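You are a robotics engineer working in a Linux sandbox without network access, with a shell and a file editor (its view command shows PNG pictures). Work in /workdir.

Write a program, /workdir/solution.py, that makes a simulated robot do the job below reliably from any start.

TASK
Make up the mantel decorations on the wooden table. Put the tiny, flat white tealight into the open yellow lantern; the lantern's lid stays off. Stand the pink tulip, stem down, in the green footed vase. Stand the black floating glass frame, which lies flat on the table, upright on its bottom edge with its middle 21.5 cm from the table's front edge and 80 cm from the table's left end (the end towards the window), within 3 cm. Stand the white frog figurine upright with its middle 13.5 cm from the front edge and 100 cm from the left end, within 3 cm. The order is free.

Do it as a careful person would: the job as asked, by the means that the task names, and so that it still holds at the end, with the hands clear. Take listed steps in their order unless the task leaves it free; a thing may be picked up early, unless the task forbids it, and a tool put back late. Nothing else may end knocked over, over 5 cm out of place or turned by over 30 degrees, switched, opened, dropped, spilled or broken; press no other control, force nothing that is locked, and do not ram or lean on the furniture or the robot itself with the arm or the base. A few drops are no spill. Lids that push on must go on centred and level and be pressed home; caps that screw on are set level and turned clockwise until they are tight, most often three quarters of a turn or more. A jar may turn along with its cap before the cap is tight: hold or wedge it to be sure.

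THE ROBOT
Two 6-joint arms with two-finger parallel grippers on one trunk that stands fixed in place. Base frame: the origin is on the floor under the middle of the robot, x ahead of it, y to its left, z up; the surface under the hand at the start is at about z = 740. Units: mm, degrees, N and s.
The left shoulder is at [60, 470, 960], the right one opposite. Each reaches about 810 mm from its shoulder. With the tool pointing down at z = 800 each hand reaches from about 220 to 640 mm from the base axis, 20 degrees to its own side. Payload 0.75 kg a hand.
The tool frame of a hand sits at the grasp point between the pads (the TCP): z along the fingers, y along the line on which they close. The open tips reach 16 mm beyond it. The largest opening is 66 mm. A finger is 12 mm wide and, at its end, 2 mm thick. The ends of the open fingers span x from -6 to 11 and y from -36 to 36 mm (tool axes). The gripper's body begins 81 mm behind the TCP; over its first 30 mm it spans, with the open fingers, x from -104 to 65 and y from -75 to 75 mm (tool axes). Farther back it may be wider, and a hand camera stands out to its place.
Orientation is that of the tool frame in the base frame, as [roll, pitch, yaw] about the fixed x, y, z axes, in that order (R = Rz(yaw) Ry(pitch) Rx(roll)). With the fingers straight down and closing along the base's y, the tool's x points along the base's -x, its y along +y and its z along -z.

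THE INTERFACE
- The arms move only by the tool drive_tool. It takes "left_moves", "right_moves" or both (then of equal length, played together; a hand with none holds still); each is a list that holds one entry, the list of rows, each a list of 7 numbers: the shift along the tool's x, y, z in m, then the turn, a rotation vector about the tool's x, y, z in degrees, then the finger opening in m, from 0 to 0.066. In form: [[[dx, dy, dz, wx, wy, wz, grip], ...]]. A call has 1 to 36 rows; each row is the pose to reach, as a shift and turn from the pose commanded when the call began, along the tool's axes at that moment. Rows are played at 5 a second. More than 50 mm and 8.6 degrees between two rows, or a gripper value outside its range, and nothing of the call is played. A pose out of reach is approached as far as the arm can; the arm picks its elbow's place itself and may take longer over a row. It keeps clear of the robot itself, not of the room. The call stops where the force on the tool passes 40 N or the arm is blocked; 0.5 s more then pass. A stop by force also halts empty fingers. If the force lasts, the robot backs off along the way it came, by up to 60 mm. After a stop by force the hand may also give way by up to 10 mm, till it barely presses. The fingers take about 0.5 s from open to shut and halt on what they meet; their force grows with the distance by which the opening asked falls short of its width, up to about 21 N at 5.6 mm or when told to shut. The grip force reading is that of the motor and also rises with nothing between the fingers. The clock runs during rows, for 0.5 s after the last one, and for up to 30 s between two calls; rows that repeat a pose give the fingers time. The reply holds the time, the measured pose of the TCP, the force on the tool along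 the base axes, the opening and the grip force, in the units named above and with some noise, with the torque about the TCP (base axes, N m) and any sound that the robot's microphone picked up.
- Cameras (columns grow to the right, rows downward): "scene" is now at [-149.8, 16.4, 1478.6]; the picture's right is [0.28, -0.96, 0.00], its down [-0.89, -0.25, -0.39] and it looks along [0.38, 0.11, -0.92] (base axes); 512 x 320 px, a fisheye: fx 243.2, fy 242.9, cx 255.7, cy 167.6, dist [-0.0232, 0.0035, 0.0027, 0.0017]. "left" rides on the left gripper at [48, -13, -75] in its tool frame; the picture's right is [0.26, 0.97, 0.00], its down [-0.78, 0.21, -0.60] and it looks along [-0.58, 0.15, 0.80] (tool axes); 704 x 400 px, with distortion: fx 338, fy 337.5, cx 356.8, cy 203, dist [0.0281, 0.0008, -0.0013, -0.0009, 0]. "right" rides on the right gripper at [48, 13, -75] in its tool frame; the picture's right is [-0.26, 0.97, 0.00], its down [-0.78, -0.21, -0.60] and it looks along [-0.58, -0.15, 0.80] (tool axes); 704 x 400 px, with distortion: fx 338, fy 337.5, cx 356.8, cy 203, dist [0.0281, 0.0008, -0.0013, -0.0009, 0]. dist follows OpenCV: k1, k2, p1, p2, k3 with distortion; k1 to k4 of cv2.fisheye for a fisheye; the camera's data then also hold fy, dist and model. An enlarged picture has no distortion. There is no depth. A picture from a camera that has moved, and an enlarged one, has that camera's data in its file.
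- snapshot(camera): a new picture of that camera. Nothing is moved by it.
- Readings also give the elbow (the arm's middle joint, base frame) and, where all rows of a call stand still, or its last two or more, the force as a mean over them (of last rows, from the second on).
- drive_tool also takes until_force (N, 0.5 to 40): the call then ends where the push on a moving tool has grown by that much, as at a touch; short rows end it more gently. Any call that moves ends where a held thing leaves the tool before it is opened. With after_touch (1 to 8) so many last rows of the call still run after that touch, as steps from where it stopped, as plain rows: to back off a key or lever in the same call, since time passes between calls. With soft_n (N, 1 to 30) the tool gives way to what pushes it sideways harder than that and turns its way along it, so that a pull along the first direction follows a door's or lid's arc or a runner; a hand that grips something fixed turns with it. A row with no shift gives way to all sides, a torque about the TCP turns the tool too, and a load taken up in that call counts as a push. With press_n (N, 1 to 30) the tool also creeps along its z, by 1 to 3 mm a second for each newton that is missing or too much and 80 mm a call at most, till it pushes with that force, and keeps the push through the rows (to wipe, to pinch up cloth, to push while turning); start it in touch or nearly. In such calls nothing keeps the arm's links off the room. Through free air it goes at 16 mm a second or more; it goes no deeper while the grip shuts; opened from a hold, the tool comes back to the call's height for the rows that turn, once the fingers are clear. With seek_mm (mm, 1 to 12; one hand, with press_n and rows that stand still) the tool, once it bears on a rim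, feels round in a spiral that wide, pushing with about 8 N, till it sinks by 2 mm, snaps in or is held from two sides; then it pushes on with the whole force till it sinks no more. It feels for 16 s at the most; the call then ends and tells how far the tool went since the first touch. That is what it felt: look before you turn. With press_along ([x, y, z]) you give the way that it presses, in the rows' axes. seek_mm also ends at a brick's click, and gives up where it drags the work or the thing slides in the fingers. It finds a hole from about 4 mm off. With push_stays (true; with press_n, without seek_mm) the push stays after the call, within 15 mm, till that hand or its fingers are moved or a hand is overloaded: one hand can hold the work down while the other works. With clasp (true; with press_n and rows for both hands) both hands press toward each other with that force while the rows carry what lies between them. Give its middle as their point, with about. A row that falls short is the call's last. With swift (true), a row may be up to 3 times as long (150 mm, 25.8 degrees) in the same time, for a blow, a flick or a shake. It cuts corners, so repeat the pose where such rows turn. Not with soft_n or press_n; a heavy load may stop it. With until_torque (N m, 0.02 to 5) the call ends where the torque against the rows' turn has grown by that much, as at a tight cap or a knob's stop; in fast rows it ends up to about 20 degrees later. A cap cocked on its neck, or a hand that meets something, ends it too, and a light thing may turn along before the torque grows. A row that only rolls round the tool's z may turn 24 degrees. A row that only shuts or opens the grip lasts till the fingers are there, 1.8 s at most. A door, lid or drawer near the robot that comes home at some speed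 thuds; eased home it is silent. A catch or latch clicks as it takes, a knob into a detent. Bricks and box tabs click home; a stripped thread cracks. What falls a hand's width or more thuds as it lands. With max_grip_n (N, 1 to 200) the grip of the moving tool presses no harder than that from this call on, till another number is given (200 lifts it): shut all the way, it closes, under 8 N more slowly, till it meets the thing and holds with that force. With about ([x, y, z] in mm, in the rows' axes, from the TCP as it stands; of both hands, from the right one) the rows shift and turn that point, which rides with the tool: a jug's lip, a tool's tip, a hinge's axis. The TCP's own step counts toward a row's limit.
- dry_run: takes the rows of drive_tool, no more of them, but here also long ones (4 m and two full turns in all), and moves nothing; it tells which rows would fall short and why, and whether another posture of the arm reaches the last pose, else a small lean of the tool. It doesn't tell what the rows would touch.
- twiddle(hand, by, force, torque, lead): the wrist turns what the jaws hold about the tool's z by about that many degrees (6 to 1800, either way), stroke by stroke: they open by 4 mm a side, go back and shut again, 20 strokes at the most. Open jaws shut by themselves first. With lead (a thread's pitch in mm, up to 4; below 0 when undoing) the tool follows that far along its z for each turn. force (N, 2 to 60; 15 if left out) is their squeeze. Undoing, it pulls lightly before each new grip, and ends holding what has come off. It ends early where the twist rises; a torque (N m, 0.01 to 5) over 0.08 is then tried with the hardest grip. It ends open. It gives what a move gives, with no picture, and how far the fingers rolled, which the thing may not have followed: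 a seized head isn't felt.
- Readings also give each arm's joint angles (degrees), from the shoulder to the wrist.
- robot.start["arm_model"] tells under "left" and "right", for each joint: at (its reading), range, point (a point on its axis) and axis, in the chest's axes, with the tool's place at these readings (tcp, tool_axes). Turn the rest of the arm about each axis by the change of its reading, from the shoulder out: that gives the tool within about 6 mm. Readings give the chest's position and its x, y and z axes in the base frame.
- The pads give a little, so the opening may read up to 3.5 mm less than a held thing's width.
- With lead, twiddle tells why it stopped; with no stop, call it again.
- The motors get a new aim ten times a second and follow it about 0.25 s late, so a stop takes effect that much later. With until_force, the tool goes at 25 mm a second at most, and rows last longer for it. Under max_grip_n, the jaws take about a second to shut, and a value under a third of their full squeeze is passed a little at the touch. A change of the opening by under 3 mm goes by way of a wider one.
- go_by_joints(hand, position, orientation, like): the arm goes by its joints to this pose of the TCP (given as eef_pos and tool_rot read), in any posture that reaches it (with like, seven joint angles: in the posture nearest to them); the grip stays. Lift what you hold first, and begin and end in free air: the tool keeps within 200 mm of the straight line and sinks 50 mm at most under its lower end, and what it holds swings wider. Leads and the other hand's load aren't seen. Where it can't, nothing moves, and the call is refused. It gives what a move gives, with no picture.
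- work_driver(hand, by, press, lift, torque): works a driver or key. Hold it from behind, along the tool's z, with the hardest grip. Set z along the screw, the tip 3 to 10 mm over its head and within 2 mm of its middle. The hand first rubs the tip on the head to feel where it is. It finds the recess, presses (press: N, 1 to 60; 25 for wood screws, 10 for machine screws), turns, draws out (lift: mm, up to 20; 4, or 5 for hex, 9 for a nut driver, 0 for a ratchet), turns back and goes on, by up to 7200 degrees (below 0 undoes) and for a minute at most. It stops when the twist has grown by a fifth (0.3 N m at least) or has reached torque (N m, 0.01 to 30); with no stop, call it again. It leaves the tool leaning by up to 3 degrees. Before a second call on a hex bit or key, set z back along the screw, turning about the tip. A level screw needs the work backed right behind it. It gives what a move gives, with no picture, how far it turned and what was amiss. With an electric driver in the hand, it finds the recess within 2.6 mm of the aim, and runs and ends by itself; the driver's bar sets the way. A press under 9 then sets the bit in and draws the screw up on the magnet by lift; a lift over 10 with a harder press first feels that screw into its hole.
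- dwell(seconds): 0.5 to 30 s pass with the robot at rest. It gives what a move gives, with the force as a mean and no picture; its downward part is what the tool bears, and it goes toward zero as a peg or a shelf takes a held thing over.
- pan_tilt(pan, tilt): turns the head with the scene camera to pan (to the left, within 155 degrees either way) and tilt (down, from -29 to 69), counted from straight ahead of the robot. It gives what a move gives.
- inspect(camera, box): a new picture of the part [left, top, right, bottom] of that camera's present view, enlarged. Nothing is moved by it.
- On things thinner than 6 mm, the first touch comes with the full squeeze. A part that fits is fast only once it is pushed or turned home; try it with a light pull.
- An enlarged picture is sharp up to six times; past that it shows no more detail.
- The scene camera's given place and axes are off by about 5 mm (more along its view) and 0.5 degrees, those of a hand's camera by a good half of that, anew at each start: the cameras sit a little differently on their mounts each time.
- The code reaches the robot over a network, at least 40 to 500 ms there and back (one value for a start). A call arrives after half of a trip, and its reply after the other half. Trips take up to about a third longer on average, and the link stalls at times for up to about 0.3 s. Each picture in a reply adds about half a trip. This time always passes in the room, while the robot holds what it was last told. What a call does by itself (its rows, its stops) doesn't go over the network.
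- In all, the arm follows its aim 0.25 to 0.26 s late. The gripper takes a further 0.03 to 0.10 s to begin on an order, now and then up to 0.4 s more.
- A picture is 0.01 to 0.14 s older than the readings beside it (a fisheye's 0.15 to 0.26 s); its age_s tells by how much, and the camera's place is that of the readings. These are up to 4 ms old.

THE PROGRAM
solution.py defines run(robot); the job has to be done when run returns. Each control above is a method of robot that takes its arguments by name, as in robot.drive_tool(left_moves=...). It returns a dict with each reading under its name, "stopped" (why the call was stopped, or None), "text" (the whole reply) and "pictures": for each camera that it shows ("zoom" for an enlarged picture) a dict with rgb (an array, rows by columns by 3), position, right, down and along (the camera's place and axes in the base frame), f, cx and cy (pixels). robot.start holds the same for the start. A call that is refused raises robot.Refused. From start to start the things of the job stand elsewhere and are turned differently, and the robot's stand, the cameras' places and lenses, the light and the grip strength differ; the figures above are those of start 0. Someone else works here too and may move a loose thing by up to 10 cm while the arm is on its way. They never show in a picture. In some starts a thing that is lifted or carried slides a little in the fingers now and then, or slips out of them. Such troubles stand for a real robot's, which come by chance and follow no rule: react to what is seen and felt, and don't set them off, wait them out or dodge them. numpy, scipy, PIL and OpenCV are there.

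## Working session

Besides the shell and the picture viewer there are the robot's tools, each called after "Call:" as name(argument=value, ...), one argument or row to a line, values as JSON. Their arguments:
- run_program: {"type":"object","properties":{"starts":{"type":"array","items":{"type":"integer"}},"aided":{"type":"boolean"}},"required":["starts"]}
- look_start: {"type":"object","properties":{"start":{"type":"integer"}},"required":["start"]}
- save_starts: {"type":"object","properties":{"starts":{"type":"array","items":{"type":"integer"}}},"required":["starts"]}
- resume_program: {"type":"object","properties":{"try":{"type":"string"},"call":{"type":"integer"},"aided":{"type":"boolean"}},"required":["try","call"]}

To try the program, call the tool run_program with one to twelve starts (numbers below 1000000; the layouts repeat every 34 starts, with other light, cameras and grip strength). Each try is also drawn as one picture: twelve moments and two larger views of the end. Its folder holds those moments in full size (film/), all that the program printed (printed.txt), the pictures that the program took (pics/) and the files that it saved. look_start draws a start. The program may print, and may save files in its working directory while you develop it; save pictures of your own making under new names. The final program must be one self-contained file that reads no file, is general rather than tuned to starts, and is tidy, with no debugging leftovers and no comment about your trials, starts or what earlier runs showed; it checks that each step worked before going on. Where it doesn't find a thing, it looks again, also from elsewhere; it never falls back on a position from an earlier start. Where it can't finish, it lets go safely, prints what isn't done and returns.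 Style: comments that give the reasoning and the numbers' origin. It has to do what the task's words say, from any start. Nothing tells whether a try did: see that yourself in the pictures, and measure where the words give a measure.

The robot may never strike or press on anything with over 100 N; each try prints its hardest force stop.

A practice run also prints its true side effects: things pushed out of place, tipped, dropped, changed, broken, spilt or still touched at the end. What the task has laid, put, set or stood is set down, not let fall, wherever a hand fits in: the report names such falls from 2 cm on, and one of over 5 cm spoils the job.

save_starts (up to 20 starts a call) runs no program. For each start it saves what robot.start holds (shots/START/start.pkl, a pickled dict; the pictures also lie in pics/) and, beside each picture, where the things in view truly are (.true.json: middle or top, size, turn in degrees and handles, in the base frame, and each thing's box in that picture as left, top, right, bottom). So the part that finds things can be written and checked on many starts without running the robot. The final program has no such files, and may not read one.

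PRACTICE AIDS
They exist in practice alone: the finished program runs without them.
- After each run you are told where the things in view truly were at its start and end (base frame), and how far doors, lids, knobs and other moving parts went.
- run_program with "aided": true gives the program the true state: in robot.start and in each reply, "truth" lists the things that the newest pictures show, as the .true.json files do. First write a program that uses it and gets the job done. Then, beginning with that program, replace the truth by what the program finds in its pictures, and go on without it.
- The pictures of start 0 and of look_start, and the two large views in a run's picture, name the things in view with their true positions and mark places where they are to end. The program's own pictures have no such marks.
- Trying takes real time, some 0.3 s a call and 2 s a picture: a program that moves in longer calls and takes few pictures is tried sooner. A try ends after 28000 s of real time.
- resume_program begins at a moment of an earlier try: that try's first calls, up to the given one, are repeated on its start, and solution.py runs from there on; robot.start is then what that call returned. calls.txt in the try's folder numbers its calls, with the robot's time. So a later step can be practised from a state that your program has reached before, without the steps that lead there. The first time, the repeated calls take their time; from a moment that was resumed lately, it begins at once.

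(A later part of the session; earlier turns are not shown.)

```bash
cd /workdir && sed -n 1,330p src/a_core.py
```

```text
"""Make up the mantel decorations: tealight into the lantern, tulip into the vase, frame and frog upright.

The hands lie degrees from where they are read, so arms and cameras are first calibrated on the
table's wood grain. The things are then found by fitting their outlines to colours, and every move
is planned with them as obstacles. Things may be moved or may slip at any time: a hand looks again
before it closes in, and each step is checked by sight and done again where the check fails.

Units are mm and degrees, in the robot's base frame unless a comment says otherwise.
"""

from contextlib import suppress
from itertools import product
from typing import NamedTuple

import cv2
import numpy as np
from scipy.optimize import least_squares, minimize
from scipy.spatial.transform import Rotation

TABLE_Z = 740.0                   # height of the table top, from the robot's description
UP = np.array([0.0, 0.0, 1.0])
DOWN = np.diag([-1.0, 1.0, -1.0])  # tool axes with the fingers down, closing along y
WIDE = 66.0                       # largest opening
FULL_SQUEEZE = 200                # as max_grip_n: no limit


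class Trouble(Exception):
    """A step did not work out; the caller looks again and retries or gives up."""


# ---------------------------------------------------------------- geometry

def rot_x(deg):
    c, s = np.cos(np.radians(deg)), np.sin(np.radians(deg))
    return np.array([[1, 0, 0], [0, c, -s], [0, s, c]])


def rot_y(deg):
    c, s = np.cos(np.radians(deg)), np.sin(np.radians(deg))
    return np.array([[c, 0, s], [0, 1, 0], [-s, 0, c]])


def rot_z(deg):
    c, s = np.cos(np.radians(deg)), np.sin(np.radians(deg))
    return np.array([[c, -s, 0], [s, c, 0], [0, 0, 1]])


def turn(vector):
    """Rotation matrix of a rotation vector in degrees."""
    return cv2.Rodrigues(np.radians(np.asarray(vector, float)))[0]


def turn_vector(matrix):
    return Rotation.from_matrix(matrix).as_rotvec(degrees=True)


def norm(v):
    return float(np.linalg.norm(v))


def unit(v):
    return np.asarray(v, float) / (norm(v) + 1e-12)


def heading(v):
    return float(np.degrees(np.arctan2(v[1], v[0])))


def angle_between(a, b):
    return float(np.degrees(np.arccos(np.clip(unit(a) @ unit(b), -1, 1))))


def at_height(xy, z):
    return np.array([xy[0], xy[1], z], float)


class Pose(NamedTuple):
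    """A place, and axes as the columns of a matrix; a @ b is b given in a's frame."""

    position: np.ndarray
    axes: np.ndarray = np.eye(3)

    def __matmul__(self, other):
        return Pose(self.apply(other.position), self.axes @ other.axes)

    def apply(self, points):
        return np.asarray(points, float) @ self.axes.T + self.position

    def local(self, points):
        return (np.asarray(points, float) - self.position) @ self.axes

    def inverse(self):
        return Pose(self.local(np.zeros(3)), self.axes.T)

    def shifted(self, shift):
        return Pose(self.position + np.asarray(shift, float), self.axes)

    def turned(self, matrix, about=None):
        about = self.position if about is None else about
        return Pose(about + matrix @ (self.position - about), matrix @ self.axes)


def lengths(vectors):
    return np.sqrt(np.einsum("ij,ij->i", vectors, vectors))


def to_segments(points, starts, ends):
    """For each segment (rows) and point: the distance, and how far along (0 to 1) the nearest spot is."""
    way = ends - starts
    span = (way ** 2).sum(1, keepdims=True) + 1e-9
    onto = way @ points.T - (way * starts).sum(1, keepdims=True)
    along = np.clip(onto / span, 0, 1)
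    square = lengths(points) ** 2 - 2 * starts @ points.T + (starts ** 2).sum(1, keepdims=True)
    return np.sqrt(np.abs(square + along * (along * span - 2 * onto))), along


def to_box(points, low, high):
    return lengths(np.maximum(0, np.maximum(low - points, points - high)))


# -------------------------------------------------------------- kinematics

# Link lengths and joint ranges are those of robot.start["arm_model"], without its locked
# third joint. The left arm is the mirror image of the right one.
UPPER_ARM = np.array([59.55, 0.0, 300.0])
FOREARM = 300.0
HAND = 199.7
JOINT_RANGE = np.array([[-175, 175], [-104, 70], [2, 178], [-175, 175], [-105, 126], [-175, 175.0]])
MIRROR = {"left": -1, "right": 1}
PARK = np.array([0.0, -45, 110, 0, 113, 0])  # hand high beside the head camera's view of the table


def shoulder(side):
    return np.array([60.0, -470.0 * MIRROR[side], 960.0])


def chain(side, q):
    """Elbow, wrist, TCP and tool axes at the six joint angles q."""
    s = MIRROR[side]
    axes = rot_z(s * q[0]) @ rot_y(q[1])
    elbow = shoulder(side) + axes @ UPPER_ARM
    axes = axes @ rot_y(q[2])
    wrist = elbow + axes[:, 2] * FOREARM
    axes = axes @ rot_z(s * q[3]) @ rot_y(q[4]) @ rot_z(s * q[5])
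    return elbow, wrist, wrist + axes[:, 2] * HAND, axes


def forward(side, q):
    return chain(side, q)[2:]


def inverse(side, tcp, axes, like):
    """Joint angles (elbow up, wrist nearest to `like`) for a pose, or None.

    Seven degrees are kept from each stop, for the joints' zero errors and friction, and the
    elbow stays bent by 14 degrees, where the arm still follows a straight line well.
    """
    s = MIRROR[side]
    wrist = tcp - axes[:, 2] * HAND - shoulder(side)
    upper = norm(UPPER_ARM)
    cosine = (wrist @ wrist - upper ** 2 - FOREARM ** 2) / (2 * upper * FOREARM)
    if not -1 < cosine < np.cos(np.radians(14)):
        return None
    bend = np.arccos(cosine)
    kink = np.degrees(np.arctan2(UPPER_ARM[0], UPPER_ARM[2]))
    lean = np.degrees(np.arctan2(np.hypot(wrist[0], wrist[1]), wrist[2])
                      - np.arctan2(FOREARM * np.sin(bend), upper + FOREARM * np.cos(bend)))
    m = (rot_z(heading(wrist)) @ rot_y(lean + np.degrees(bend))).T @ axes
    found = []
    for flip in (1, -1):
        q = np.array([s * heading(wrist), lean - kink, np.degrees(bend) + kink,
                      s * heading(flip * m[:2, 2]),
                      flip * np.degrees(np.arccos(np.clip(m[2, 2], -1, 1))),
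                      s * heading([-flip * m[2, 0], flip * m[2, 1]])])
        if np.all(q > JOINT_RANGE[:, 0] + 7) and np.all(q < JOINT_RANGE[:, 1] - 7):
            found.append(q)
    return min(found, key=lambda q: np.abs(q - like).sum()) if found else None


def straight(side, q, tcp, axes, step=15.0):
    """Joint path along a straight line from the joint angles q to a pose, or None."""
    tcp0, axes0 = forward(side, q)
    swing = turn_vector(axes0.T @ axes)
    count = int(max(norm(tcp - tcp0) / step, norm(swing) / 4)) + 1
    path = []
    for t in np.arange(1, count + 1) / count:
        nxt = inverse(side, tcp0 + t * (tcp - tcp0), axes0 @ turn(t * swing), q)
        if nxt is None or np.abs(nxt - q).max() > 25:   # out of reach, or the wrist would flip
            return None
        q = nxt
        path.append(q)
    return path


def joint_line(q0, q1, step=3.0):
    count = int(np.abs(q1 - q0).max() / step) + 1
    return [q0 + (q1 - q0) * t for t in np.arange(1, count + 1) / count]


def joint_lag(side, q):
    """Sag and friction of the soft joints in degrees: a joint rests at command + sag -+ friction.

    The figures were fitted to the readings after to-and-fro moves of each joint. Only the
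    shoulder's depend much on posture, through the torque of the arm's weight (N m).
    """
    elbow, wrist, tcp, _ = chain(side, q)
    out = rot_z(MIRROR[side] * q[0])[:, 0]
    lever = (np.array([elbow, wrist, tcp]) - shoulder(side)) @ out / 1000
    torque = lever @ [8.2, 8.0, 3.5]
    sag = np.array([0, 0.2 + 0.155 * torque, 0.5, 0, 0, 0])
    friction = np.array([0.22, 0.52 + 0.095 * abs(torque), 0.48, 0.22, 0.3, 0.2])
    return sag, friction


class Arm:
    """One arm, driven in true joint angles: the readings plus the calibrated zero errors."""

    def __init__(self, robot, side):
        self.robot, self.side = robot, side
        self.zero = np.zeros(6)    # true minus read joint angles
        self.mount = np.zeros(6)   # the hand camera's shift and turn on its mount, in tool axes
        self.drift = np.zeros(6)   # sag beyond joint_lag, learnt on the way; a load shows here
        self.grip = WIDE
        self.squeeze = FULL_SQUEEZE
        self.command = None        # the joint command that the next rows count from
        self.trail = []            # true joint angles passed since the last grasp
        self.balks = []            # and those at which the arm was stopped or held back
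        self._read(robot.start)

    def _read(self, reply):
        self.read = np.delete(np.array(reply[self.side + "_joint angles"], float), 2)
        self.width = float(reply[self.side + "_width"])

    @property
    def q(self):
        return self.read + self.zero

    @property
    def tcp(self):
        return forward(self.side, self.q)[0]

    @property
    def pose(self):
        return Pose(*forward(self.side, self.q))

    def anchor(self, q=None):
        """Make the command known, at the start and after a stop, by sending the arm where it is.

        With true joint angles q, the arm goes there by its joints instead.
        """
        read = self.read if q is None else q - self.zero
        self.command = read - joint_lag(self.side, read)[0] - self.drift
        tcp, axes = forward(self.side, self.command)
        try:
            self._read(self.robot.go_by_joints(
                hand=self.side, position=tcp.tolist(),
                orientation=Rotation.from_matrix(axes).as_euler("xyz", degrees=True).tolist(),
                like=np.insert(self.command, 2, 0).tolist()))
        except self.robot.Refused:
            pass   # the estimate is within the joints' friction, and `drift` takes up the rest

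    def _play(self, commands, **options):
        """Send joint commands as rows of drive_tool; return why it stopped early, or None."""
        aims, commands = [self.command, *commands], []
        for a, b in zip(aims, aims[1:]):   # a row may take 50 mm and 8.6 degrees
            step = Pose(*forward(self.side, a)).inverse() @ Pose(*forward(self.side, b))
            count = int(max(norm(step.position) / 42, norm(turn_vector(step.axes)) / 7.5)) + 1
            commands += [a + (b - a) * t for t in np.arange(1, count + 1) / count]
        for first in range(0, len(commands), 36):
            part = commands[first:first + 36]
            tcp0, axes0 = forward(self.side, self.command)
            rows = []
            for q in part:
                tcp, axes = forward(self.side, q)
                rows.append([*(axes0.T @ (tcp - tcp0) / 1000).tolist(),
                             *turn_vector(axes0.T @ axes).tolist(), self.grip / 1000])
            try:
                reply = self.robot.drive_tool(**{self.side + "_moves": [rows]}, **options)
            except self.robot.Refused as refusal:
                raise Trouble(f"a move of the {self.side} arm was refused: {refusal}") from None
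            self._read(reply)
            self.command = part[-1]
            if reply["stopped"]:
                self.anchor()
                return reply["stopped"]
        return None

    def follow(self, path, speed=150.0, learn=True):
        """Run through true joint angles at about `speed` mm/s, leading each joint by its lag."""
        knots = np.array([self.q, *path]) - self.zero
        poses = [forward(self.side, q) for q in knots]
        # A row lasts 0.2 s. Turns count 5 mm a degree, and 30 mm a row (so 6 degrees) leaves
        # room under drive_tool's limits for the lead.
        spans = [max(norm(b[0] - a[0]), 5 * norm(turn_vector(a[1].T @ b[1])), 4 * np.abs(d).max(), 1e-6)
                 for a, b, d in zip(poses, poses[1:], np.diff(knots, axis=0))]
        length = np.r_[0, np.cumsum(spans)]
        stride = min(0.2 * speed, 30.0)
        marks = np.linspace(0, length[-1], int(length[-1] / stride) + 2)
        if length[-1] > 2 * stride > 20:   # ease in and out
            marks = np.sort(np.r_[marks, 0.3 * marks[1], marks[-1] - 0.3 * marks[1]])
        points = np.array([np.interp(marks, length, knots[:, j]) for j in range(6)]).T
        commands, way, held = [], np.zeros(6), points[0].copy()
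        for q in points[1:]:
            moving = np.abs(q - held) > 0.08   # about one step of the joints' encoders
            way[moving] = np.sign(q - held)[moving]
            held[moving] = q[moving]
            sag, friction = joint_lag(self.side, q)
            commands.append(q - sag - self.drift + way * friction)
        stopped = self._play(commands + commands[-1:])
        if stopped or norm(self.tcp - forward(self.side, path[-1])[0]) > 22:   # twice the worst sag
            self.trail += path[:int(np.argmin([norm(q - self.q) for q in path]))]
            self.balks.append(self.q)
            if not stopped:
                self.anchor()
            raise Trouble(f"the {self.side} arm " + (f"was stopped: {stopped}" if stopped else "fell short of its aim"))
        self.trail += path
        miss = self.read - points[-1]
        if learn and np.abs(miss).max() < 3:   # more is no sag: a contact, or another posture
            self.drift = np.clip(self.drift + 0.6 * np.abs(way) * miss, -2, 2)

    def move(self, pose, speed=150.0, within=None, learn=True):
        """Go straight to a pose; with `within` (mm), correct until the TCP is that near."""
        for _ in range(3 if within else 1):
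            if within and norm(self.tcp - pose.position) <= within:
                return
            path = straight(self.side, self.q, *pose)
            if path is None:
                raise Trouble(f"the {self.side} arm cannot reach {np.round(pose.position)}")
            self.follow(path, speed, learn)
```

```bash
cd /workdir && sed -n 330,630p src/a_core.py
```

```text
    def lower(self, pose):
        """Go down to a pose, or till something in the way bears the hand.

        Friction can hold a loaded arm back by a centimetre, so the aim goes on in steps of 4 mm
        for as long as the TCP is too high and still follows, within 16 mm: each presses with 1 to 2 N.
        """
        height = np.inf
        for beyond in (0, 4, 8, 12):
            self.move(pose.shifted(-beyond * UP), 25, learn=False)
            if not 1.5 < self.tcp[2] - pose.position[2] < 16 - beyond or self.tcp[2] > height - 1.2:
                return
            height = self.tcp[2]

    def relax(self):
        """Neither press nor bear a load any more, so that the hand stays put when it opens."""
        self.drift = np.zeros(6)
        self.follow([self.q], learn=False)

    def set_grip(self, opening, squeeze=FULL_SQUEEZE):
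        """Tell the fingers an opening in mm, and a force in N not to pass; return the width they stop at."""
        options = {"max_grip_n": squeeze} if squeeze != self.squeeze else {}
        self.grip, self.squeeze = float(np.clip(opening, 0, WIDE)), squeeze
        self._play([self.command] * (2 if squeeze == FULL_SQUEEZE else 8), **options)
        return self.width

    def rest(self, seconds=0.5):
        self._read(self.robot.dwell(seconds=seconds))


# ----------------------------------------------------------------- cameras

class View:
    """A picture with its camera's place; `axes` has the rows right, down and along."""

    def __init__(self, picture):
        self.rgb = np.asarray(picture["rgb"])
        self.position = np.array(picture["position"], float)
        self.axes = np.array([picture["right"], picture["down"], picture["along"]], float)
        self.focal = np.array([picture["f"], picture.get("fy", picture["f"])], float)
        self.centre = np.array([picture["cx"], picture["cy"]], float)
        self.dist = picture.get("dist")
        self.fisheye = picture.get("model") == "fisheye"
        self.given = self.position, self.axes

    def _lens(self, xy):
        if self.dist is None:
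            return xy
        k, r2 = self.dist, (xy ** 2).sum(1, keepdims=True)
        if self.fisheye:
            r = np.sqrt(r2) + 1e-9
            t = np.arctan(r)
            return xy / r * t * (1 + k[0] * t ** 2 + k[1] * t ** 4 + k[2] * t ** 6 + k[3] * t ** 8)
        skew = np.array([k[3], k[2]])
        return xy * (1 + k[0] * r2 + k[1] * r2 ** 2 + k[4] * r2 ** 3 + 2 * (xy @ skew)[:, None]) + r2 * skew

    def depth(self, points):
        return (np.atleast_2d(points) - self.position) @ self.axes[2]

    def pixels(self, points):
        local = (np.atleast_2d(points) - self.position) @ self.axes.T
        xy = np.clip(local[:, :2] / np.maximum(local[:, 2:], 1.0), -4, 4)
        return self._lens(xy) * self.focal + self.centre

    def rays(self, pixels):
        seen = (np.atleast_2d(pixels) - self.centre) / self.focal
        xy = seen.copy()
        for _ in range(6):
            xy += seen - self._lens(xy)
        return np.c_[xy, np.ones(len(xy))] @ self.axes

    def on_level(self, pixels, z):
        return hit_level(self.position, self.rays(pixels), z)

    def shows(self, points, margin=2):
        uv = self.pixels(points)
        size = np.array(self.rgb.shape[1::-1])
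        return np.all((uv >= margin) & (uv <= size - 1 - margin), axis=1) & (self.depth(points) > 10)


def hit_level(origin, rays, z):
    return origin + rays * ((z - origin[2]) / rays[:, 2])[:, None]


def sample(image, pixels):
    """Bilinear values of an image at pixels of shape (rows, columns, 2)."""
    return cv2.remap(image, pixels.astype(np.float32), None, cv2.INTER_LINEAR)


def place_hand_view(view, side, read, zero, mount):
    """True place and axes of a hand camera that was read at the joint angles `read`."""
    tcp0, axes0 = forward(side, read)
    tcp, axes = forward(side, read + zero)
    position, camera = view.given
    return (tcp + axes @ (axes0.T @ (position - tcp0) + mount[:3]),
            camera @ axes0 @ (axes @ turn(mount[3:])).T)


def place_head_view(view, error):
    position, camera = view.given
    return position + error[:3], camera @ turn(error[3:]).T


# The table map is a top view at 1 mm a pixel: rows along x, columns along y. It covers
# all of the table that the hand cameras see.
MAP_ORIGIN = np.array([140.0, -950.0])
MAP_SHAPE = (720, 1900)


def top_view(view, origin=MAP_ORIGIN, shape=MAP_SHAPE, z=TABLE_Z):
    """The picture projected on a level plane, and where that is valid."""
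    grid = np.mgrid[:shape[0], :shape[1]].reshape(2, -1).T + origin
    points = np.c_[grid, np.full(len(grid), z)]
    uv = view.pixels(points)
    valid = np.all((uv >= 2) & (uv <= np.array(view.rgb.shape[1::-1]) - 3), axis=1)
    return sample(view.rgb, uv.reshape(*shape, 2)), valid.reshape(shape)


def mosaic(tiles):
    """Head pictures joined on the table map, as one view straight down; black where none shows."""
    image = np.zeros((*MAP_SHAPE, 3), np.uint8)
    for tile in tiles:
        part, inside = top_view(tile)
        image[inside] = np.maximum(part[inside], 1)
    position = np.mean([tile.position for tile in tiles], axis=0)
    cy, cx = position[:2] - MAP_ORIGIN
    return View({"rgb": image, "position": position, "right": (0, 1, 0), "down": (1, 0, 0), "along": -UP,
                 "f": position[2] - TABLE_Z, "cx": cx, "cy": cy})


def grain(image, valid):
    """Fine detail at even contrast, so that two cameras' pictures of the wood compare."""
    weight = valid.astype(np.float32)
    grey = np.log(image.astype(np.float32).mean(2) + 8) * weight
    fine, coarse = (cv2.GaussianBlur(grey, (0, 0), s) / (cv2.GaussianBlur(weight, (0, 0), s) + 1e-4)
                    for s in (0.9, 4))
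    detail = (fine - coarse) * weight
    return detail / np.sqrt(cv2.GaussianBlur(detail ** 2, (0, 0), 6) + 0.008 ** 2)


def match_grain(view, table_grain, search, tolerance):
    """Pairs of table points, as a hand view and as the map place them; None if too few agree.

    Things that stand up from the table do not fit the plane's homography and drop out.
    """
    half = 16
    middle = view.on_level(view.centre, TABLE_Z)[0, :2] * 0.6 + view.position[:2] * 0.4
    low = np.clip(np.round(middle - MAP_ORIGIN - 380), 0, np.array(MAP_SHAPE) - 100).astype(int)
    shape = tuple(np.minimum(760, np.array(MAP_SHAPE) - low))
    image, valid = top_view(view, MAP_ORIGIN + low, shape)
    lit = image.max(2) > 0.45 * np.median(image[valid].max(1)) if valid.any() else valid
    valid &= cv2.erode(lit.astype(np.uint8), np.ones((7, 7))) > 0   # leaves out the black fingers
    own = grain(image, valid)
    filled = cv2.blur(valid.astype(np.float32), (2 * half + 1,) * 2)
    pairs = []
    for i in range(half, shape[0] - half, 20):
        for j in range(half, shape[1] - half, 20):
            if filled[i, j] < 0.9:
                continue
            a, b = np.maximum(low + [i, j] - half - search, 0)
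            c, d = low + [i, j] + half + search + 1
            score = cv2.matchTemplate(table_grain[a:c, b:d], own[i - half:i + half + 1, j - half:j + half + 1],
                                      cv2.TM_CCOEFF_NORMED)
            _, best, _, (v, u) = cv2.minMaxLoc(score)
            if best > 0.45 and 0 < u < score.shape[0] - 1 and 0 < v < score.shape[1] - 1:
                peak = [0.5 * (lo - hi) / (lo - 2 * best + hi - 1e-9)
                        for lo, hi in ((score[u - 1, v], score[u + 1, v]), (score[u, v - 1], score[u, v + 1]))]
                pairs.append([low[0] + i, low[1] + j, a + u + half + peak[0], b + v + half + peak[1]])
    if len(pairs) < 25:
        return None
    pairs = np.array(pairs).reshape(-1, 2, 2) + MAP_ORIGIN
    agree = cv2.findHomography(pairs[:, 0], pairs[:, 1], cv2.RANSAC, tolerance, maxIters=4000)[1]
    if agree is None or agree.sum() < 25:
        return None
    pairs = pairs[agree.ravel() > 0]
    return np.concatenate([pairs, np.full((len(pairs), 2, 1), TABLE_Z)], axis=2)


class Eyes:
    """The three cameras, calibrated against each other and the arms on the table's wood grain.

    The hands lie degrees from where they are read, mostly through zero errors of the joints.
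    A patch of grain seen by a hand camera and by the head camera must be one point of the
    table; from some hundred such points come the zero errors and the cameras' mounting errors.
    """

    def __init__(self, robot, arms):
        self.robot, self.arms = robot, arms
        self.error = np.zeros(6)   # the head camera's shift and turn, in base axes
        self.sightings = []
        robot.pan_tilt(pan=0, tilt=52)   # centres the table's front half; the head then stays put
        self.whole = View(robot.snapshot(camera="scene")["pictures"]["scene"])

    def _enlarge(self, camera, whole, points, least):
        """An enlarged picture round some points, of a box that is at least 2 x `least` pixels wide."""
        uv = whole.pixels(points)
        size = np.array(whole.rgb.shape[1::-1])
        half = min(max(least, np.ptp(uv, axis=0).max() / 2 + 4), size.min() / 2 - 1)
        middle = np.clip((uv.min(0) + uv.max(0)) / 2, half, size - half)
        box = [int(v) for v in (*(middle - half), *(middle + half))]
        return View(self.robot.inspect(camera=camera, box=box)["pictures"]["zoom"])

    def zoom(self, points, least=50):
        """An enlarged head picture; 2 x 50 pixels give five times, which is 0.7 mm a pixel."""
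        view = self._enlarge("scene", self.whole, points, least)
        view.position, view.axes = place_head_view(view, self.error)
        return view

    def hand(self, arm, points=None):
        """A hand camera's picture, or an enlarged one round some points."""
        def placed(view):
            view.position, view.axes = place_hand_view(view, arm.side, arm.read, arm.zero, arm.mount)
            return view

        view = placed(View(self.robot.snapshot(camera=arm.side)["pictures"][arm.side]))
        return view if points is None else placed(self._enlarge(arm.side, view, points, 50))

    def survey(self):
        """Enlarged pictures of the whole table, and the map of its grain as the head is read."""
        self.tiles = [self.zoom([260, -800, TABLE_Z])] + self.scan()
        rgb = mosaic(self.tiles).rgb
        self.grain = grain(rgb, rgb.max(2) > 0)

    def scan(self):
        """Two rows of enlarged pictures along the table; each covers some 40 cm."""
        return [self.zoom([x, y, TABLE_Z]) for x in (660, 340) for y in (-520, 680, -220, 380, 80)]

    def sight(self, arm, view):
        """Match a hand view with the map and keep 50 of the pairs for the calibration."""
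        probe = View.__new__(View)
        probe.__dict__.update(view.__dict__)
        # Six degrees are 50 mm on the table from the hands' height: search wide, then narrow.
        for search, tolerance in ((64, 4.0), (12, 2.0), (4, 1.5)):
            pairs = match_grain(probe, self.grain, search, tolerance)
            if pairs is None:
                return False
            position, axes = probe.position, probe.axes
            rays = (pairs[:, 0] - position) @ axes.T

            def misfit(x):
                seen = hit_level(position + x[:3], rays @ axes @ turn(x[3:]).T, TABLE_Z)
                return np.r_[(seen - pairs[:, 1])[:, :2].ravel(), x / 20]

            x = least_squares(misfit, np.zeros(6), loss="soft_l1").x
            probe.position, probe.axes = position + x[:3], axes @ turn(x[3:]).T
        keep = np.linspace(0, len(pairs) - 1, min(50, len(pairs))).astype(int)
        self.sightings.append((arm, arm.read.copy(), view, rays[keep], pairs[keep, 1] - self.whole.given[0]))
        return True

    def calibrate(self):
        """Fit all errors to the sightings; return the misfit on the table in mm (rms).

        The spreads are the description's: head 5 mm and 0.5 degrees, hand cameras half of that,
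        joints some degrees. Each sighting also gets 0.15 degrees of play in every joint.
        """
        sides = list(self.arms)
        spread = np.r_[5, 5, 7, [0.5] * 3, ([1, 1, 1, 2.5, 2.5, 2.5] + [2.5] * 3 + [0.25] * 3) * 2,
                       [0.15] * 6 * len(self.sightings)]
        x = np.zeros(len(spread))
        x[:30] = np.r_[self.error, np.concatenate([np.r_[self.arms[s].zero, self.arms[s].mount] for s in sides])]

        def misfit(sighting, v):
            arm, read, view, rays, head_rays = sighting
            position, axes = place_hand_view(view, arm.side, read, v[6:12] + v[18:], v[12:18])
            by_head = hit_level(self.whole.given[0] + v[:3], head_rays @ turn(v[3:6]).T, TABLE_Z)
            return (hit_level(position, rays @ axes, TABLE_Z) - by_head)[:, :2].ravel()

        for _ in range(5):   # Gauss-Newton; a match is good to 0.5 mm, stray ones are played down
            normal, slope, errors = np.diag(spread ** -2.0), x / spread ** 2, []
            for n, sighting in enumerate(self.sightings):
                own = 6 + 12 * sides.index(sighting[0].side)
                used = np.r_[0:6, own:own + 12, 30 + 6 * n:36 + 6 * n]
                e = misfit(sighting, x[used])
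                jacobian = np.array([misfit(sighting, x[used] + d) - e for d in np.eye(24) * 0.01]).T / 0.01
                weight = 4 / (1 + (e / max(0.7, 2 * np.median(np.abs(e)))) ** 2)
                normal[np.ix_(used, used)] += jacobian.T @ (jacobian * weight[:, None])
                slope[used] += jacobian.T @ (e * weight)
                errors.append(e)
            x -= np.linalg.solve(normal, slope)
        self.error = x[:6]
        for n, side in enumerate(sides):
            self.arms[side].zero, self.arms[side].mount = np.split(x[6 + 12 * n:18 + 12 * n], 2)
        for view in (self.whole, *self.tiles):
            view.position, view.axes = place_head_view(view, self.error)
        for arm, read, view, *_ in self.sightings:
            view.position, view.axes = place_hand_view(view, arm.side, read, arm.zero, arm.mount)
        return float(np.sqrt(np.mean(np.concatenate(errors) ** 2)))


# Poses for the calibration: TCP, the fingers' lean from straight down (a rotation vector) and the
# turn about them. They vary every joint, and keep the hand 6 cm above the lantern (z = 955).
SIGHTS = {
    "left": [((330, 480, 1060), (0, 0, 0), 0), ((260, 420, 1040), (0, 25, 0), -70),
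             ((400, 300, 1040), (25, 0, 0), 60), ((400, 60, 1050), (-20, -15, 0), -30),
             ((330, 120, 1040), (0, 10, 0), -130), ((330, 330, 1060), (-30, 0, 0), 30),
             ((300, 300, 1040), (0, -30, 0), 150)],
    "right": [((300, -480, 1000), (0, 0, 0), 0), ((260, -420, 960), (0, 25, 0), 70),
              ((380, -330, 1000), (-25, 0, 0), -60), ((400, -120, 1030), (20, -15, 0), 30),
              ((330, -160, 1020), (0, 10, 0), 130), ((330, -330, 1000), (30, 0, 0), -30),
              ((300, -300, 1000), (0, -30, 0), -150)],
}
```

```bash
cd /workdir && cat src/c_seeing.py
```

```text
# ------------------------------------------------------------------ seeing

def silhouette(view, parts, margin=0):
    """The window of a picture that some convex parts (in pixels) cover, and their mask in it."""
    every = np.concatenate(parts)
    size = np.array(view.rgb.shape[1::-1])
    low = np.clip(np.floor(every.min(0)) - margin, 0, size - 1).astype(int)
    high = np.clip(np.ceil(every.max(0)) + margin + 1, low + 1, size).astype(int)
    mask = np.zeros((high - low)[::-1], np.uint8)
    for part in parts:   # in sixteenths of a pixel
        cv2.fillConvexPoly(mask, cv2.convexHull(np.round((part - low) * 16).astype(np.int32)), 1, cv2.LINE_8, 4)
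    return (slice(low[1], high[1]), slice(low[0], high[0])), mask


def cover(view, parts, grow):
    """Mask of the whole picture for convex parts in the base frame, grown by some pixels."""
    covered = np.zeros(view.rgb.shape[:2], np.uint8)
    ahead = [part[view.depth(part) > 5] for part in parts]
    pixels = [view.pixels(part) for part in ahead if len(part) > 2]
    if pixels:
        window, mask = silhouette(view, pixels)
        covered[window] = mask
    return cv2.dilate(covered, np.ones((2 * grow + 1,) * 2, np.uint8)) > 0


def log_colour(rgb):
    """Red over green, green over blue, and brightness, as logarithms: shade changes only the last."""
    r, g, b = cv2.split(np.log(cv2.GaussianBlur(rgb.astype(np.float32), (0, 0), 0.7) + 4))
    return np.dstack([r - g, g - b, (r + g + b) / 3])


def colour_votes(colour, tone):
    """From -1 (surely not that colour) to 1, for log colours less the wood's.

    Against the wood, yellow is (+0.1, +1.0), green (-0.45, +0.5), pink (+0.65, -0.4) and
    white (-0.18, -0.24) under any light. Each limit lies about half way.
    """
    red, blue, light = cv2.split(tone)
    margins = {"yellow": [(blue - 0.45) / 0.2, (red + 0.27) / 0.08],
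               "green": [(-0.25 - red) / 0.1, (blue + 0.05) / 0.1],
               "pink": [(red - 0.3) / 0.15, (-0.12 - blue) / 0.1],
               "white": [(-0.12 - blue) / 0.06, (-0.04 - red) / 0.05, (red + 0.3) / 0.05, (blue + 0.45) / 0.08,
                         (light + 0.8) / 0.2],
               "black": [(-0.65 - light) / 0.25]}[colour]
    return np.clip(np.minimum.reduce(margins), -1, 1)


class Look:
    """A view with its colours told against the table's wood, and the robot's place in it."""

    def __init__(self, view, wood, robot_parts):
        """`wood` is the camera's last log colour of the table, in case this view shows too little."""
        self.view = view
        self.robot = cover(view, robot_parts, 4)
        self.blank = view.rgb.max(2) == 0
        colours = log_colour(view.rgb)
        red, blue, _ = cv2.split(colours)
        wooden = (abs(red - 0.2) < 0.14) & (abs(blue - 0.25) < 0.13) & cover(view, [TABLE_TOP], 0) & ~self.robot
        self.wood = np.median(colours[wooden], axis=0) if wood is None or wooden.mean() > 0.15 else wood
        self.tone = colours - self.wood

    def votes(self, shape, others):
        """A map of votes for each of a shape's colours, with 0 where nothing can be told.

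        The robot and other things may hide the shape. They account for their own colours, and
        for white and black (their gloss and shade).
        """
        screens = [(self.robot, [])]
        screens += [(cover(self.view, thing.parts(), 2), thing.shape.colours) for thing in others]
        maps = {}
        for colour in shape.colours:
            votes = maps[colour] = colour_votes(colour, self.tone)
            votes[self.blank] = 0
            for screen, colours in screens:
                votes[screen] = 0 if colour in [*colours, "white", "black"] else np.maximum(votes[screen], 0)
        return maps


class Match(NamedTuple):
    """How a pose fits the pictures."""

    pose: Pose
    score: float    # votes within the outline, in square mm
    seen: float     # share of the thing that is in sight, in the best view
    purity: float   # share of that which has the right colour
    spill: float    # share of a band round the outline that has the colour too

    @property
    def good(self):
        return self.seen > 0.25 and self.purity > 0.72 and self.spill < 0.3

    @property
    def merit(self):
        """A patch that is larger than the thing gives a high score too."""
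        return self.score * max(0, 1 - 2 * self.spill)


def stands(pose):
    return pose.axes[2, 2] > 0.9


class Fitter:
    """Fits a shape's outline to the colours in some looks."""

    CELL = 4.0   # of the coarse search, in mm: under the thickness of the tulip's stem

    def __init__(self, shape, looks, others):
        self.shape = shape
        self.sources = [(look.view, look.votes(shape, others)) for look in looks]
        self.cuts = np.cumsum([len(points) for _, points in shape.parts])[:-1]

    def _outlines(self, pose, near, band=0.0):
        """For each view and colour: the votes round the outline, its mask, and mm per pixel at `near`."""
        points = pose.apply(self.shape.points)
        for view, maps in self.sources:
            if view.depth(points).min() < 15:   # beside or behind the lens
                continue
            pixel = max(view.depth(near)[0], 15) / view.focal[0]
            parts = np.split(view.pixels(points), self.cuts)
            for colour, votes in maps.items():
                own = [part for part, (tint, _) in zip(parts, self.shape.parts) if tint == colour]
                window, mask = silhouette(view, own, int(band / pixel))
                yield votes[window], mask, pixel

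    def score(self, pose, near):
        """Poses that are compared need one scale, or the one farthest from a camera would win."""
        return sum(cv2.mean(votes, mask)[0] * cv2.countNonZero(mask) * pixel ** 2
                   for votes, mask, pixel in self._outlines(pose, near))

    def best_of(self, poses):
        return max(poses, key=lambda pose: self.score(pose, poses[0].apply(self.shape.middle)))

    def judge(self, pose):
        agree, clash, spilt, around = np.full(4, 1e-6)
        for votes, mask, pixel in self._outlines(pose, pose.apply(self.shape.middle), band=10):
            gap = cv2.distanceTransform(1 - mask, cv2.DIST_L2, 3) * pixel
            inside, band = votes[mask > 0] * pixel ** 2, votes[(gap > 3) & (gap < 10)] * pixel ** 2
            agree += inside[inside > 0].sum()
            clash -= inside[inside < 0].sum()
            spilt += band[band > 0].sum()
            around += np.abs(band).sum()
        seen = 0.0
        for view, maps in self.sources:
            points = pose.apply([point for _, point in self.shape.probes])
            pixels = np.round(view.pixels(points)).astype(int)
            seen = max(seen, np.mean([shown and maps[colour][v, u] != 0 for (colour, _), (u, v), shown
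                                      in zip(self.shape.probes, pixels, view.shows(points))]))
        return Match(pose, agree - clash, seen, agree / (agree + clash), spilt / around)

    def polish(self, pose, moves, about=None, steps=(6, 1.5)):
        """The best pose nearby. Each row of `moves` is a shift and turn worth about 1 mm."""
        def at(x):
            change = x @ moves
            return pose.turned(turn(change[3:]), about).shifted(change[:3])

        x, near = np.zeros(len(moves)), pose.apply(self.shape.middle)
        for step in steps:   # the small pull towards the start keeps what is not seen from drifting
            x = minimize(lambda x: 0.5 * norm(x) - self.score(at(x), near), x, method="Nelder-Mead",
                         options={"initial_simplex": x + np.r_[[0 * x], step * np.eye(len(x))],
                                  "xatol": step / 8, "fatol": np.inf, "maxfev": 50 * len(x)}).x
        return self.judge(at(x))

    def settle(self, pose):
        """Polish a pose by sliding and turning it on the table."""
        moves = [*np.eye(6)[:2]]
        if not self.shape.is_round:
            moves.append(np.r_[0, 0, 0, UP * np.degrees(1 / self.shape.reach)])
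        if self.shape is TULIP:   # it also rolls, and 3 degrees are 1 mm at its leaves
            moves.append(np.r_[0, 0, 0, 3 * pose.axes[:, 0]])
        if self.shape is FROG and not stands(pose):
            return self.polish(pose, np.eye(6)[[0, 1, 3, 4, 5]], pose.apply(FROG_BELLY))
        return self.polish(pose, np.array(moves))

    def tumble(self, match):
        """For a frog that may be propped up on something: a clean fit in any attitude, else the given one."""
        view, maps = self.sources[-1]
        grid = match.pose.apply(FROG_MASS) + np.mgrid[-80:81:4, -80:81:4, :1].reshape(3, -1).T
        middle = np.average(grid, 0, sample(maps["white"], view.pixels(grid)[None])[0].clip(1e-6))
        sight, rng, poses = middle - view.position, np.random.default_rng(0), []
        for axes in Rotation.random(6000, 0).as_matrix():   # any attitude is within some 8 degrees of one
            pose = Pose(middle + rng.normal(0, 6, 3), axes) @ Pose(-FROG_MASS)   # a part may be hidden
            poses.append(pose.shifted(sight * (TABLE_Z - pose.apply(FROG.points)[:, 2].min()) / sight[2]))
        fits = [self.settle(pose) for pose in sorted(poses, key=lambda pose: -self.score(pose, middle))[:20]]
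        clean = [fit for fit in fits if fit.seen > 0.5 and fit.purity > 0.93 and fit.spill < 0.025]
        return max([match, *clean], key=lambda fit: fit.merit)

    def sweep(self, low, high, count=3):
        """Try every resting pose in a stretch of the table, coarsely; the best few, polished."""
        pad = int(self.shape.reach / self.CELL) + 2
        size = ((high - low) / self.CELL).astype(int)
        cells = (np.mgrid[-pad:size[0] + pad, -pad:size[1] + pad].reshape(2, -1).T) * self.CELL + low
        layers = {}

        def layer(colour, height):
            """Votes on a level plane; wide patches count little, and hidden ones a little against."""
            if (colour, height) not in layers:
                points = np.c_[cells, np.full(len(cells), TABLE_Z + height)]
                total = sum(sample(maps[colour], view.pixels(points).reshape(*(size + 2 * pad), 2))
                            * (view.depth(points) > 15).reshape(size + 2 * pad) for view, maps in self.sources)
                wide = cv2.GaussianBlur(np.maximum(total, 0), (0, 0), self.shape.girth / self.CELL)
                layers[colour, height] = total - wide - 0.3 * (total == 0)
            return layers[colour, height]

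        best, which, tried = np.full(size, -np.inf), np.zeros(size, int), []
        stride = np.degrees(2.5 * self.CELL / self.shape.reach)
        for rest in self.shape.rests:
            for yaw in [0] if self.shape.is_round else np.arange(0, 360, stride):
                pose = Pose(UP * TABLE_Z, rot_z(yaw)) @ rest
                total = np.zeros(size, np.float32)
                for (colour, _), (x, y, z) in zip(self.shape.probes, pose.apply([p for _, p in self.shape.probes])):
                    i, j = round(x / self.CELL) + pad, round(y / self.CELL) + pad
                    total += layer(colour, 7 * round((z - TABLE_Z) / 7))[i:i + size[0], j:j + size[1]]
                which[total > best] = len(tried)
                best = np.maximum(best, total)
                tried.append(pose)
        matches = []
        for _ in range(count):
            i, j = np.unravel_index(best.argmax(), size)
            matches.append(self.settle(tried[which[i, j]].shifted(at_height(low + self.CELL * np.array([i, j]), 0))))
            best[max(i - 12, 0):i + 13, max(j - 12, 0):j + 13] = -np.inf
        return matches


def stem_maps(look, near):
    """Where a picture shows something thin and green near a point (0 to 1), and where that can be told.

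    Before a green patch that is wider than the leaves, such as the bottle, it cannot.
    """
    pixel = look.view.depth(near)[0] / look.view.focal[0]
    green = patches = np.uint8(colour_votes("green", look.tone) > -0.5)   # so thin a stem blurs into the wall
    for operation, size in ((cv2.MORPH_CLOSE, 12), (cv2.MORPH_OPEN, 30), (cv2.MORPH_DILATE, 10)):
        patches = cv2.morphologyEx(patches, operation,
                                   cv2.getStructuringElement(cv2.MORPH_ELLIPSE, (int(size / pixel) | 1,) * 2))
    thin = np.tanh(3 * cv2.GaussianBlur(np.float32(green > patches), (0, 0), 2.5 / pixel))
    return thin, np.maximum(thin, (patches == 0) & ~look.robot)


def find_edge(looks, start, length, width):
    """The first edge of the wood from a pose along its x: a pose at the middle of a width (y), or None.

    The tone's step over 4 mm is averaged along lines across what shows of the width, 21 cm at
    the least. So grain and single things stay under 0.09, while the table's edges pass 0.16.
    """
    points = start.apply(np.mgrid[:length, -width / 2:width / 2:3, :1].reshape(3, -1).T)
    total = 0
    for look in looks:
        vessels = np.maximum(colour_votes("yellow", look.tone), colour_votes("green", look.tone)) > 0
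        hidden = cv2.dilate(np.float32(vessels | look.robot | look.blank), np.ones((5, 5)))
        pixels = np.where(look.view.shows(points)[:, None], look.view.pixels(points), -9).reshape(length, -1, 2)
        tone, shown = sample(look.tone, pixels), sample(1 - hidden, pixels) > 0.99
        counts = (shown[:-4] & shown[4:] & np.all(np.abs(tone[:-4]) < [0.13, 0.16, 0.7], axis=2))[..., None]
        total += np.float32(np.dstack([np.clip((tone[:-4] - tone[4:]) * [2, 2, 1], -0.3, 0.3) * counts, counts]))
    slants, sizes = np.arange(-3, 3.01, 0.1), []   # the calibration may turn the map by a degree or so
    for slope in np.tan(np.radians(slants)):
        shear = np.array([[1, 0, 0], [3 * slope, 1, -slope * width / 2]])
        lines = cv2.warpAffine(total, shear, total.shape[1::-1]).sum(1)
        sizes.append(lengths(lines[:, :3]) / np.maximum(lines[:, 3], 70))
    steps = np.flatnonzero(np.max(sizes, axis=0) > 0.12)
    if len(steps) == 0:
        return None
    rows = steps[0] + np.arange(-2, 9)
    weights = np.take(sizes, rows, axis=1, mode="clip") ** 2
    best = weights.max(1).argmax()
    return start @ Pose(np.array([np.average(rows, weights=weights[best]) + 2, 0, 0]), rot_z(slants[best]))


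def find_table(by_head, by_hands):
    """The pose of the table's front left corner (x inwards, y to the left).

    Both edges are sought outwards from the middle of the top. The hand cameras look down past
    the front edge, which the robot's plate may hide from the head.
    """
    end = find_edge([by_head], Pose(np.array([430, 400, TABLE_Z]), rot_z(90)), 540, 220)
    front = find_edge(by_hands, Pose(np.array([430, 0, TABLE_Z]), rot_z(180)), 290, 1400)
    if end is None or front is None:
        raise Trouble("the table's edges were not seen")
    # The flat top ends 5 mm inside the outline of its rounded rim.
    return front @ Pose(np.array([-5, front.local(end.position)[1], 0]), rot_z(180))


def surroundings(points, margin):
    """Some points, each shifted by a margin both ways along each axis."""
    return np.concatenate([np.add(points, shift) for shift in margin * np.r_[np.eye(3), -np.eye(3)]])


class Thing:
    def __init__(self, name, shape, pose=None):
        self.name, self.shape = name, shape
        self.pose = pose      # None while its place is not known
        self.seen = False     # whether the last look at it bore the pose out
        self.resting = True   # on the table; if not, it is in a hand or in its vessel

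    def parts(self):
        return [self.pose.apply(points) for _, points in self.shape.parts]

    def points(self):
        return self.pose.apply(self.shape.points)


def turn_on_table(shape, old, new):
    """The turn about the vertical from one pose to another; a tulip's roll is left out."""
    return np.eye(3) if shape.is_round else rot_z(heading(new.axes @ shape.pointer) - heading(old.axes @ shape.pointer))


def nearest_rest(thing):
    """The pose of rest on the table that is nearest to the thing's pose."""
    rest = max(thing.shape.rests, key=lambda rest: rest.axes[2] @ thing.pose.axes[2])
    return Pose(at_height(thing.pose.position, TABLE_Z), turn_on_table(thing.shape, rest, thing.pose)) @ rest


class Scene:
    """Where the table and the things are, kept up to date by looking."""

    def __init__(self, eyes):
        self.eyes, self.arms = eyes, eyes.arms
        self.wood = {}
        # The big ones come first: once placed, they account for their pixels.
        self.things = [Thing("lantern", LANTERN), Thing("lid", LID), Thing("vase", VASE), Thing("frame", FRAME),
                       Thing("frog", FROG), Thing("tulip", TULIP), Thing("tealight", TEALIGHT)]
        self.lantern, _, self.vase, self.frame, self.frog, self.tulip, self.tealight = self.things
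        by_hands = [self._look(arm.side, view, []) for arm, _, view, *_ in eyes.sightings]
        self.table = find_table(self._look("scene", mosaic(eyes.tiles), [box(*PLATE.T)]), by_hands)

    def _look(self, camera, view, robot_parts):
        look = Look(view, self.wood.get(camera), robot_parts)
        self.wood[camera] = look.wood
        return look

    def by_head(self, view):
        parts = [part for arm in self.arms.values() for part in arm_parts(arm)]
        return self._look("scene", view, parts + [box(*PLATE.T)])

    def by_hand(self, arm, points=None):
        parts = [part for each in self.arms.values() for part in arm_parts(each, fingers_only=each is arm)]
        return self._look(arm.side, self.eyes.hand(arm, points), parts + [skin(box(*PLATE.T), 60)])

    def on_table(self, depth, from_left):
        return self.table.apply([depth, -from_left, 0])

    def kept_out(self, point):
        """Whether a point is off the table or among the other things; wall and clock are white too."""
        depth, from_left, _ = self.table.local(point) * [1, -1, 1]
        return min(depth, from_left - 20) < 0 or any(near + 10 < depth < far and left < from_left < right
                                                     for (near, far), (left, right), _ in KEEP_OUT)

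    def known(self):
        return [thing for thing in self.things if thing.pose is not None]

    def room(self, points, but):
        """How far each point is from all that stands on the table, but for one thing."""
        on_table = self.table.local(points) * [1, -1, 1]
        return np.min([thing.shape.distance(thing.pose.local(points)) for thing in self.known() if thing is not but]
                      + [to_box(on_table, *corners) for corners in KEEP_OUT_CORNERS], axis=0)

    def fitter(self, thing, looks, shape=None):
        return Fitter(shape or thing.shape, looks, [other for other in self.known() if other is not thing])

    def update(self, thing, looks):
        """Find a thing on the table in these looks, first where it was, then anywhere."""
        fitter, matches, before = self.fitter(thing, looks), [], None
        thing.seen = False
        if thing.pose is not None:
            before = fitter.judge(thing.pose)
            if before.seen <= 0.25:   # hidden: nothing speaks against its place
                return
            matches = [fitter.settle(thing.pose)]
        if not any(match.good and match.purity > 0.82 for match in matches):
            corners = np.array([self.on_table(-10, 1600), self.on_table(380, 0)])[:, :2]
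            matches += [match for match in fitter.sweep(corners.min(0), corners.max(0))
                        if before is None or match.merit > before.merit]
        matches = [match for match in matches if match.good and not self.kept_out(match.pose.position)]
        if matches:
            best = max(matches, key=lambda match: match.merit)
            if thing is self.frog and best.spill > 0.05:   # its true outline leaves 0.01
                best = fitter.tumble(best)
            thing.pose, thing.seen = best.pose, True
        elif before and before.seen > 0.4 and before.purity < 0.5:
            thing.pose = None

    def look_at(self, things, arm=None):
        """Look closely at some things, by the head and perhaps a hand; return whether one has moved."""
        before = {thing: thing.pose for thing in things if thing.pose is not None}
        looks = [self.by_hand(arm)] if arm else []
        zooms = []
        for thing in before:
            if not any(zoom.shows(thing.points(), 20).all() for zoom in zooms):
                zooms.append(self.eyes.zoom(surroundings(thing.points(), 40), 60))
        looks += [self.by_head(zoom) for zoom in zooms]
        for thing in self.things:
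            if thing in before or thing.pose is None:
                self.update(thing, looks)
        return any(thing.seen and norm(thing.pose.position - pose.position) > 8 for thing, pose in before.items())

    def look_round(self, point, arm=None):
        """Look at what may get in the way of a hand at a point: 26 cm are hand, STRAY and half a lantern."""
        near = [thing for thing in self.known() if thing.resting and norm((point - thing.pose.position)[:2]) < 260]
        if near and self.look_at(near, arm):   # it may have been seen while still on the move
            self.look_at(near, arm)

    def look_everywhere(self):
        looks = [self.by_head(mosaic(self.eyes.scan()))]
        for thing in self.things:
            if thing.resting:
                self.update(thing, looks)

    def from_two_sides(self, points, watcher):
        """Looks by the head and by a hand that watches from the side: one alone shows no depth."""
        return [self.by_head(self.eyes.zoom(points)), self.by_hand(watcher, points)]

    def held_tulip(self, watcher):
        """The tulip's pose, by where its bare stem hangs from the fingers; None if not within 20 degrees."""
        before = self.tulip.pose
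        # Half a degree is 2 mm at the stem's end, and a roll by 45 degrees 5 mm at its bend.
        roll, *swing = np.mgrid[-135:181:45, -20:20.1:0.5, -20:20.1:0.5].reshape(3, -1)
        axes = before.axes @ Rotation.from_euler("xyz", np.transpose([roll, *swing]), degrees=True).as_matrix()
        stems = before.position + BARE_STEM @ axes.transpose(0, 2, 1)
        green, told = np.zeros((2, len(stems)))
        for look in self.from_two_sides(surroundings(self.tulip.points(), 60), watcher):
            pixels = look.view.pixels(stems.reshape(-1, 3)).reshape(8, -1, len(BARE_STEM), 2)
            for total, layer in zip((green, told), stem_maps(look, before.position)):
                total += np.concatenate([sample(layer, part) for part in pixels]).mean(1)
        best = np.argmax(green - 0.015 * np.hypot(*swing) - 0.0005 * abs(roll))   # in doubt it has not moved
        return Pose(before.position, axes[best]) if green[best] > max(0.5, 0.65 * told[best]) else None

    def held_frog(self, arm):
        """The frog's pose in the fingers; None if that is not seen.

        It can swing about its head, and slide down by some 25 mm before the fingertips lose it.
        """
        head = self.frog.pose.apply(FROG_HEAD)
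        fitter = self.fitter(self.frog, [self.by_hand(arm), self.by_head(self.eyes.zoom(surroundings([head], 120)))])
        for view, maps in fitter.sources:   # only against the wood: the wall is white, and the frog's underside is not
            maps["white"] *= cover(view, [self.table.apply(CLEAR_TOP)], 0)
        swung = [self.frog.pose.turned(turn(arm.pose.axes[:, 1] * angle), head) for angle in range(-105, 106, 15)]
        match = fitter.polish(fitter.best_of(swung), np.eye(6), head, (8, 4, 2, 1))
        return match.pose if match.good and norm(match.pose.apply(FROG_HEAD) - head + 8 * UP) < 20 else None

    def tulip_in_vase(self, watcher):
        """Whether the bloom is over the vase, a stem's length from its floor.

        The stem leans on the neck, by 20 degrees at the most, and its foot slides the other way.
        """
        floor = self.vase.pose.position + UP * VASE_FLOOR
        upright = Pose(floor - UP * STEM_END[0], rot_y(-90))
        fitter = self.fitter(self.tulip, self.from_two_sides(surroundings([upright.position], 90), watcher), BLOOM)
        leans = [upright.turned(turn((a, b, 0)), floor + UP * 60) for a in range(-24, 25, 4) for b in range(-24, 25, 4)]
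        match = fitter.polish(fitter.best_of(leans), np.eye(6)[:3])
        stem = match.pose.position - floor
        if match.good and abs(norm(stem) + STEM_END[0]) < 25 and angle_between(stem, UP) < 25:
            self.tulip.pose = match.pose
        return self.tulip.pose is match.pose

    def tealight_in_lantern(self, look):
        """Whether, seen from above, a disc of nearly the tealight's size hides the yellow floor."""
        grid = np.mgrid[-50:51, -50:51].reshape(2, -1).T
        points = self.lantern.pose.position + np.c_[grid, np.full(len(grid), 20)]
        pale = np.where(look.robot, np.float32(0), -colour_votes("yellow", look.tone))
        floor = sample(pale, look.view.pixels(points).reshape(101, 101, 2))
        disc = cv2.getStructuringElement(cv2.MORPH_ELLIPSE, (31, 31)).astype(np.float32)
        share = cv2.filter2D(floor, -1, disc / disc.sum()).ravel()
        return share[lengths(grid) < 35].max() > 0.8
```

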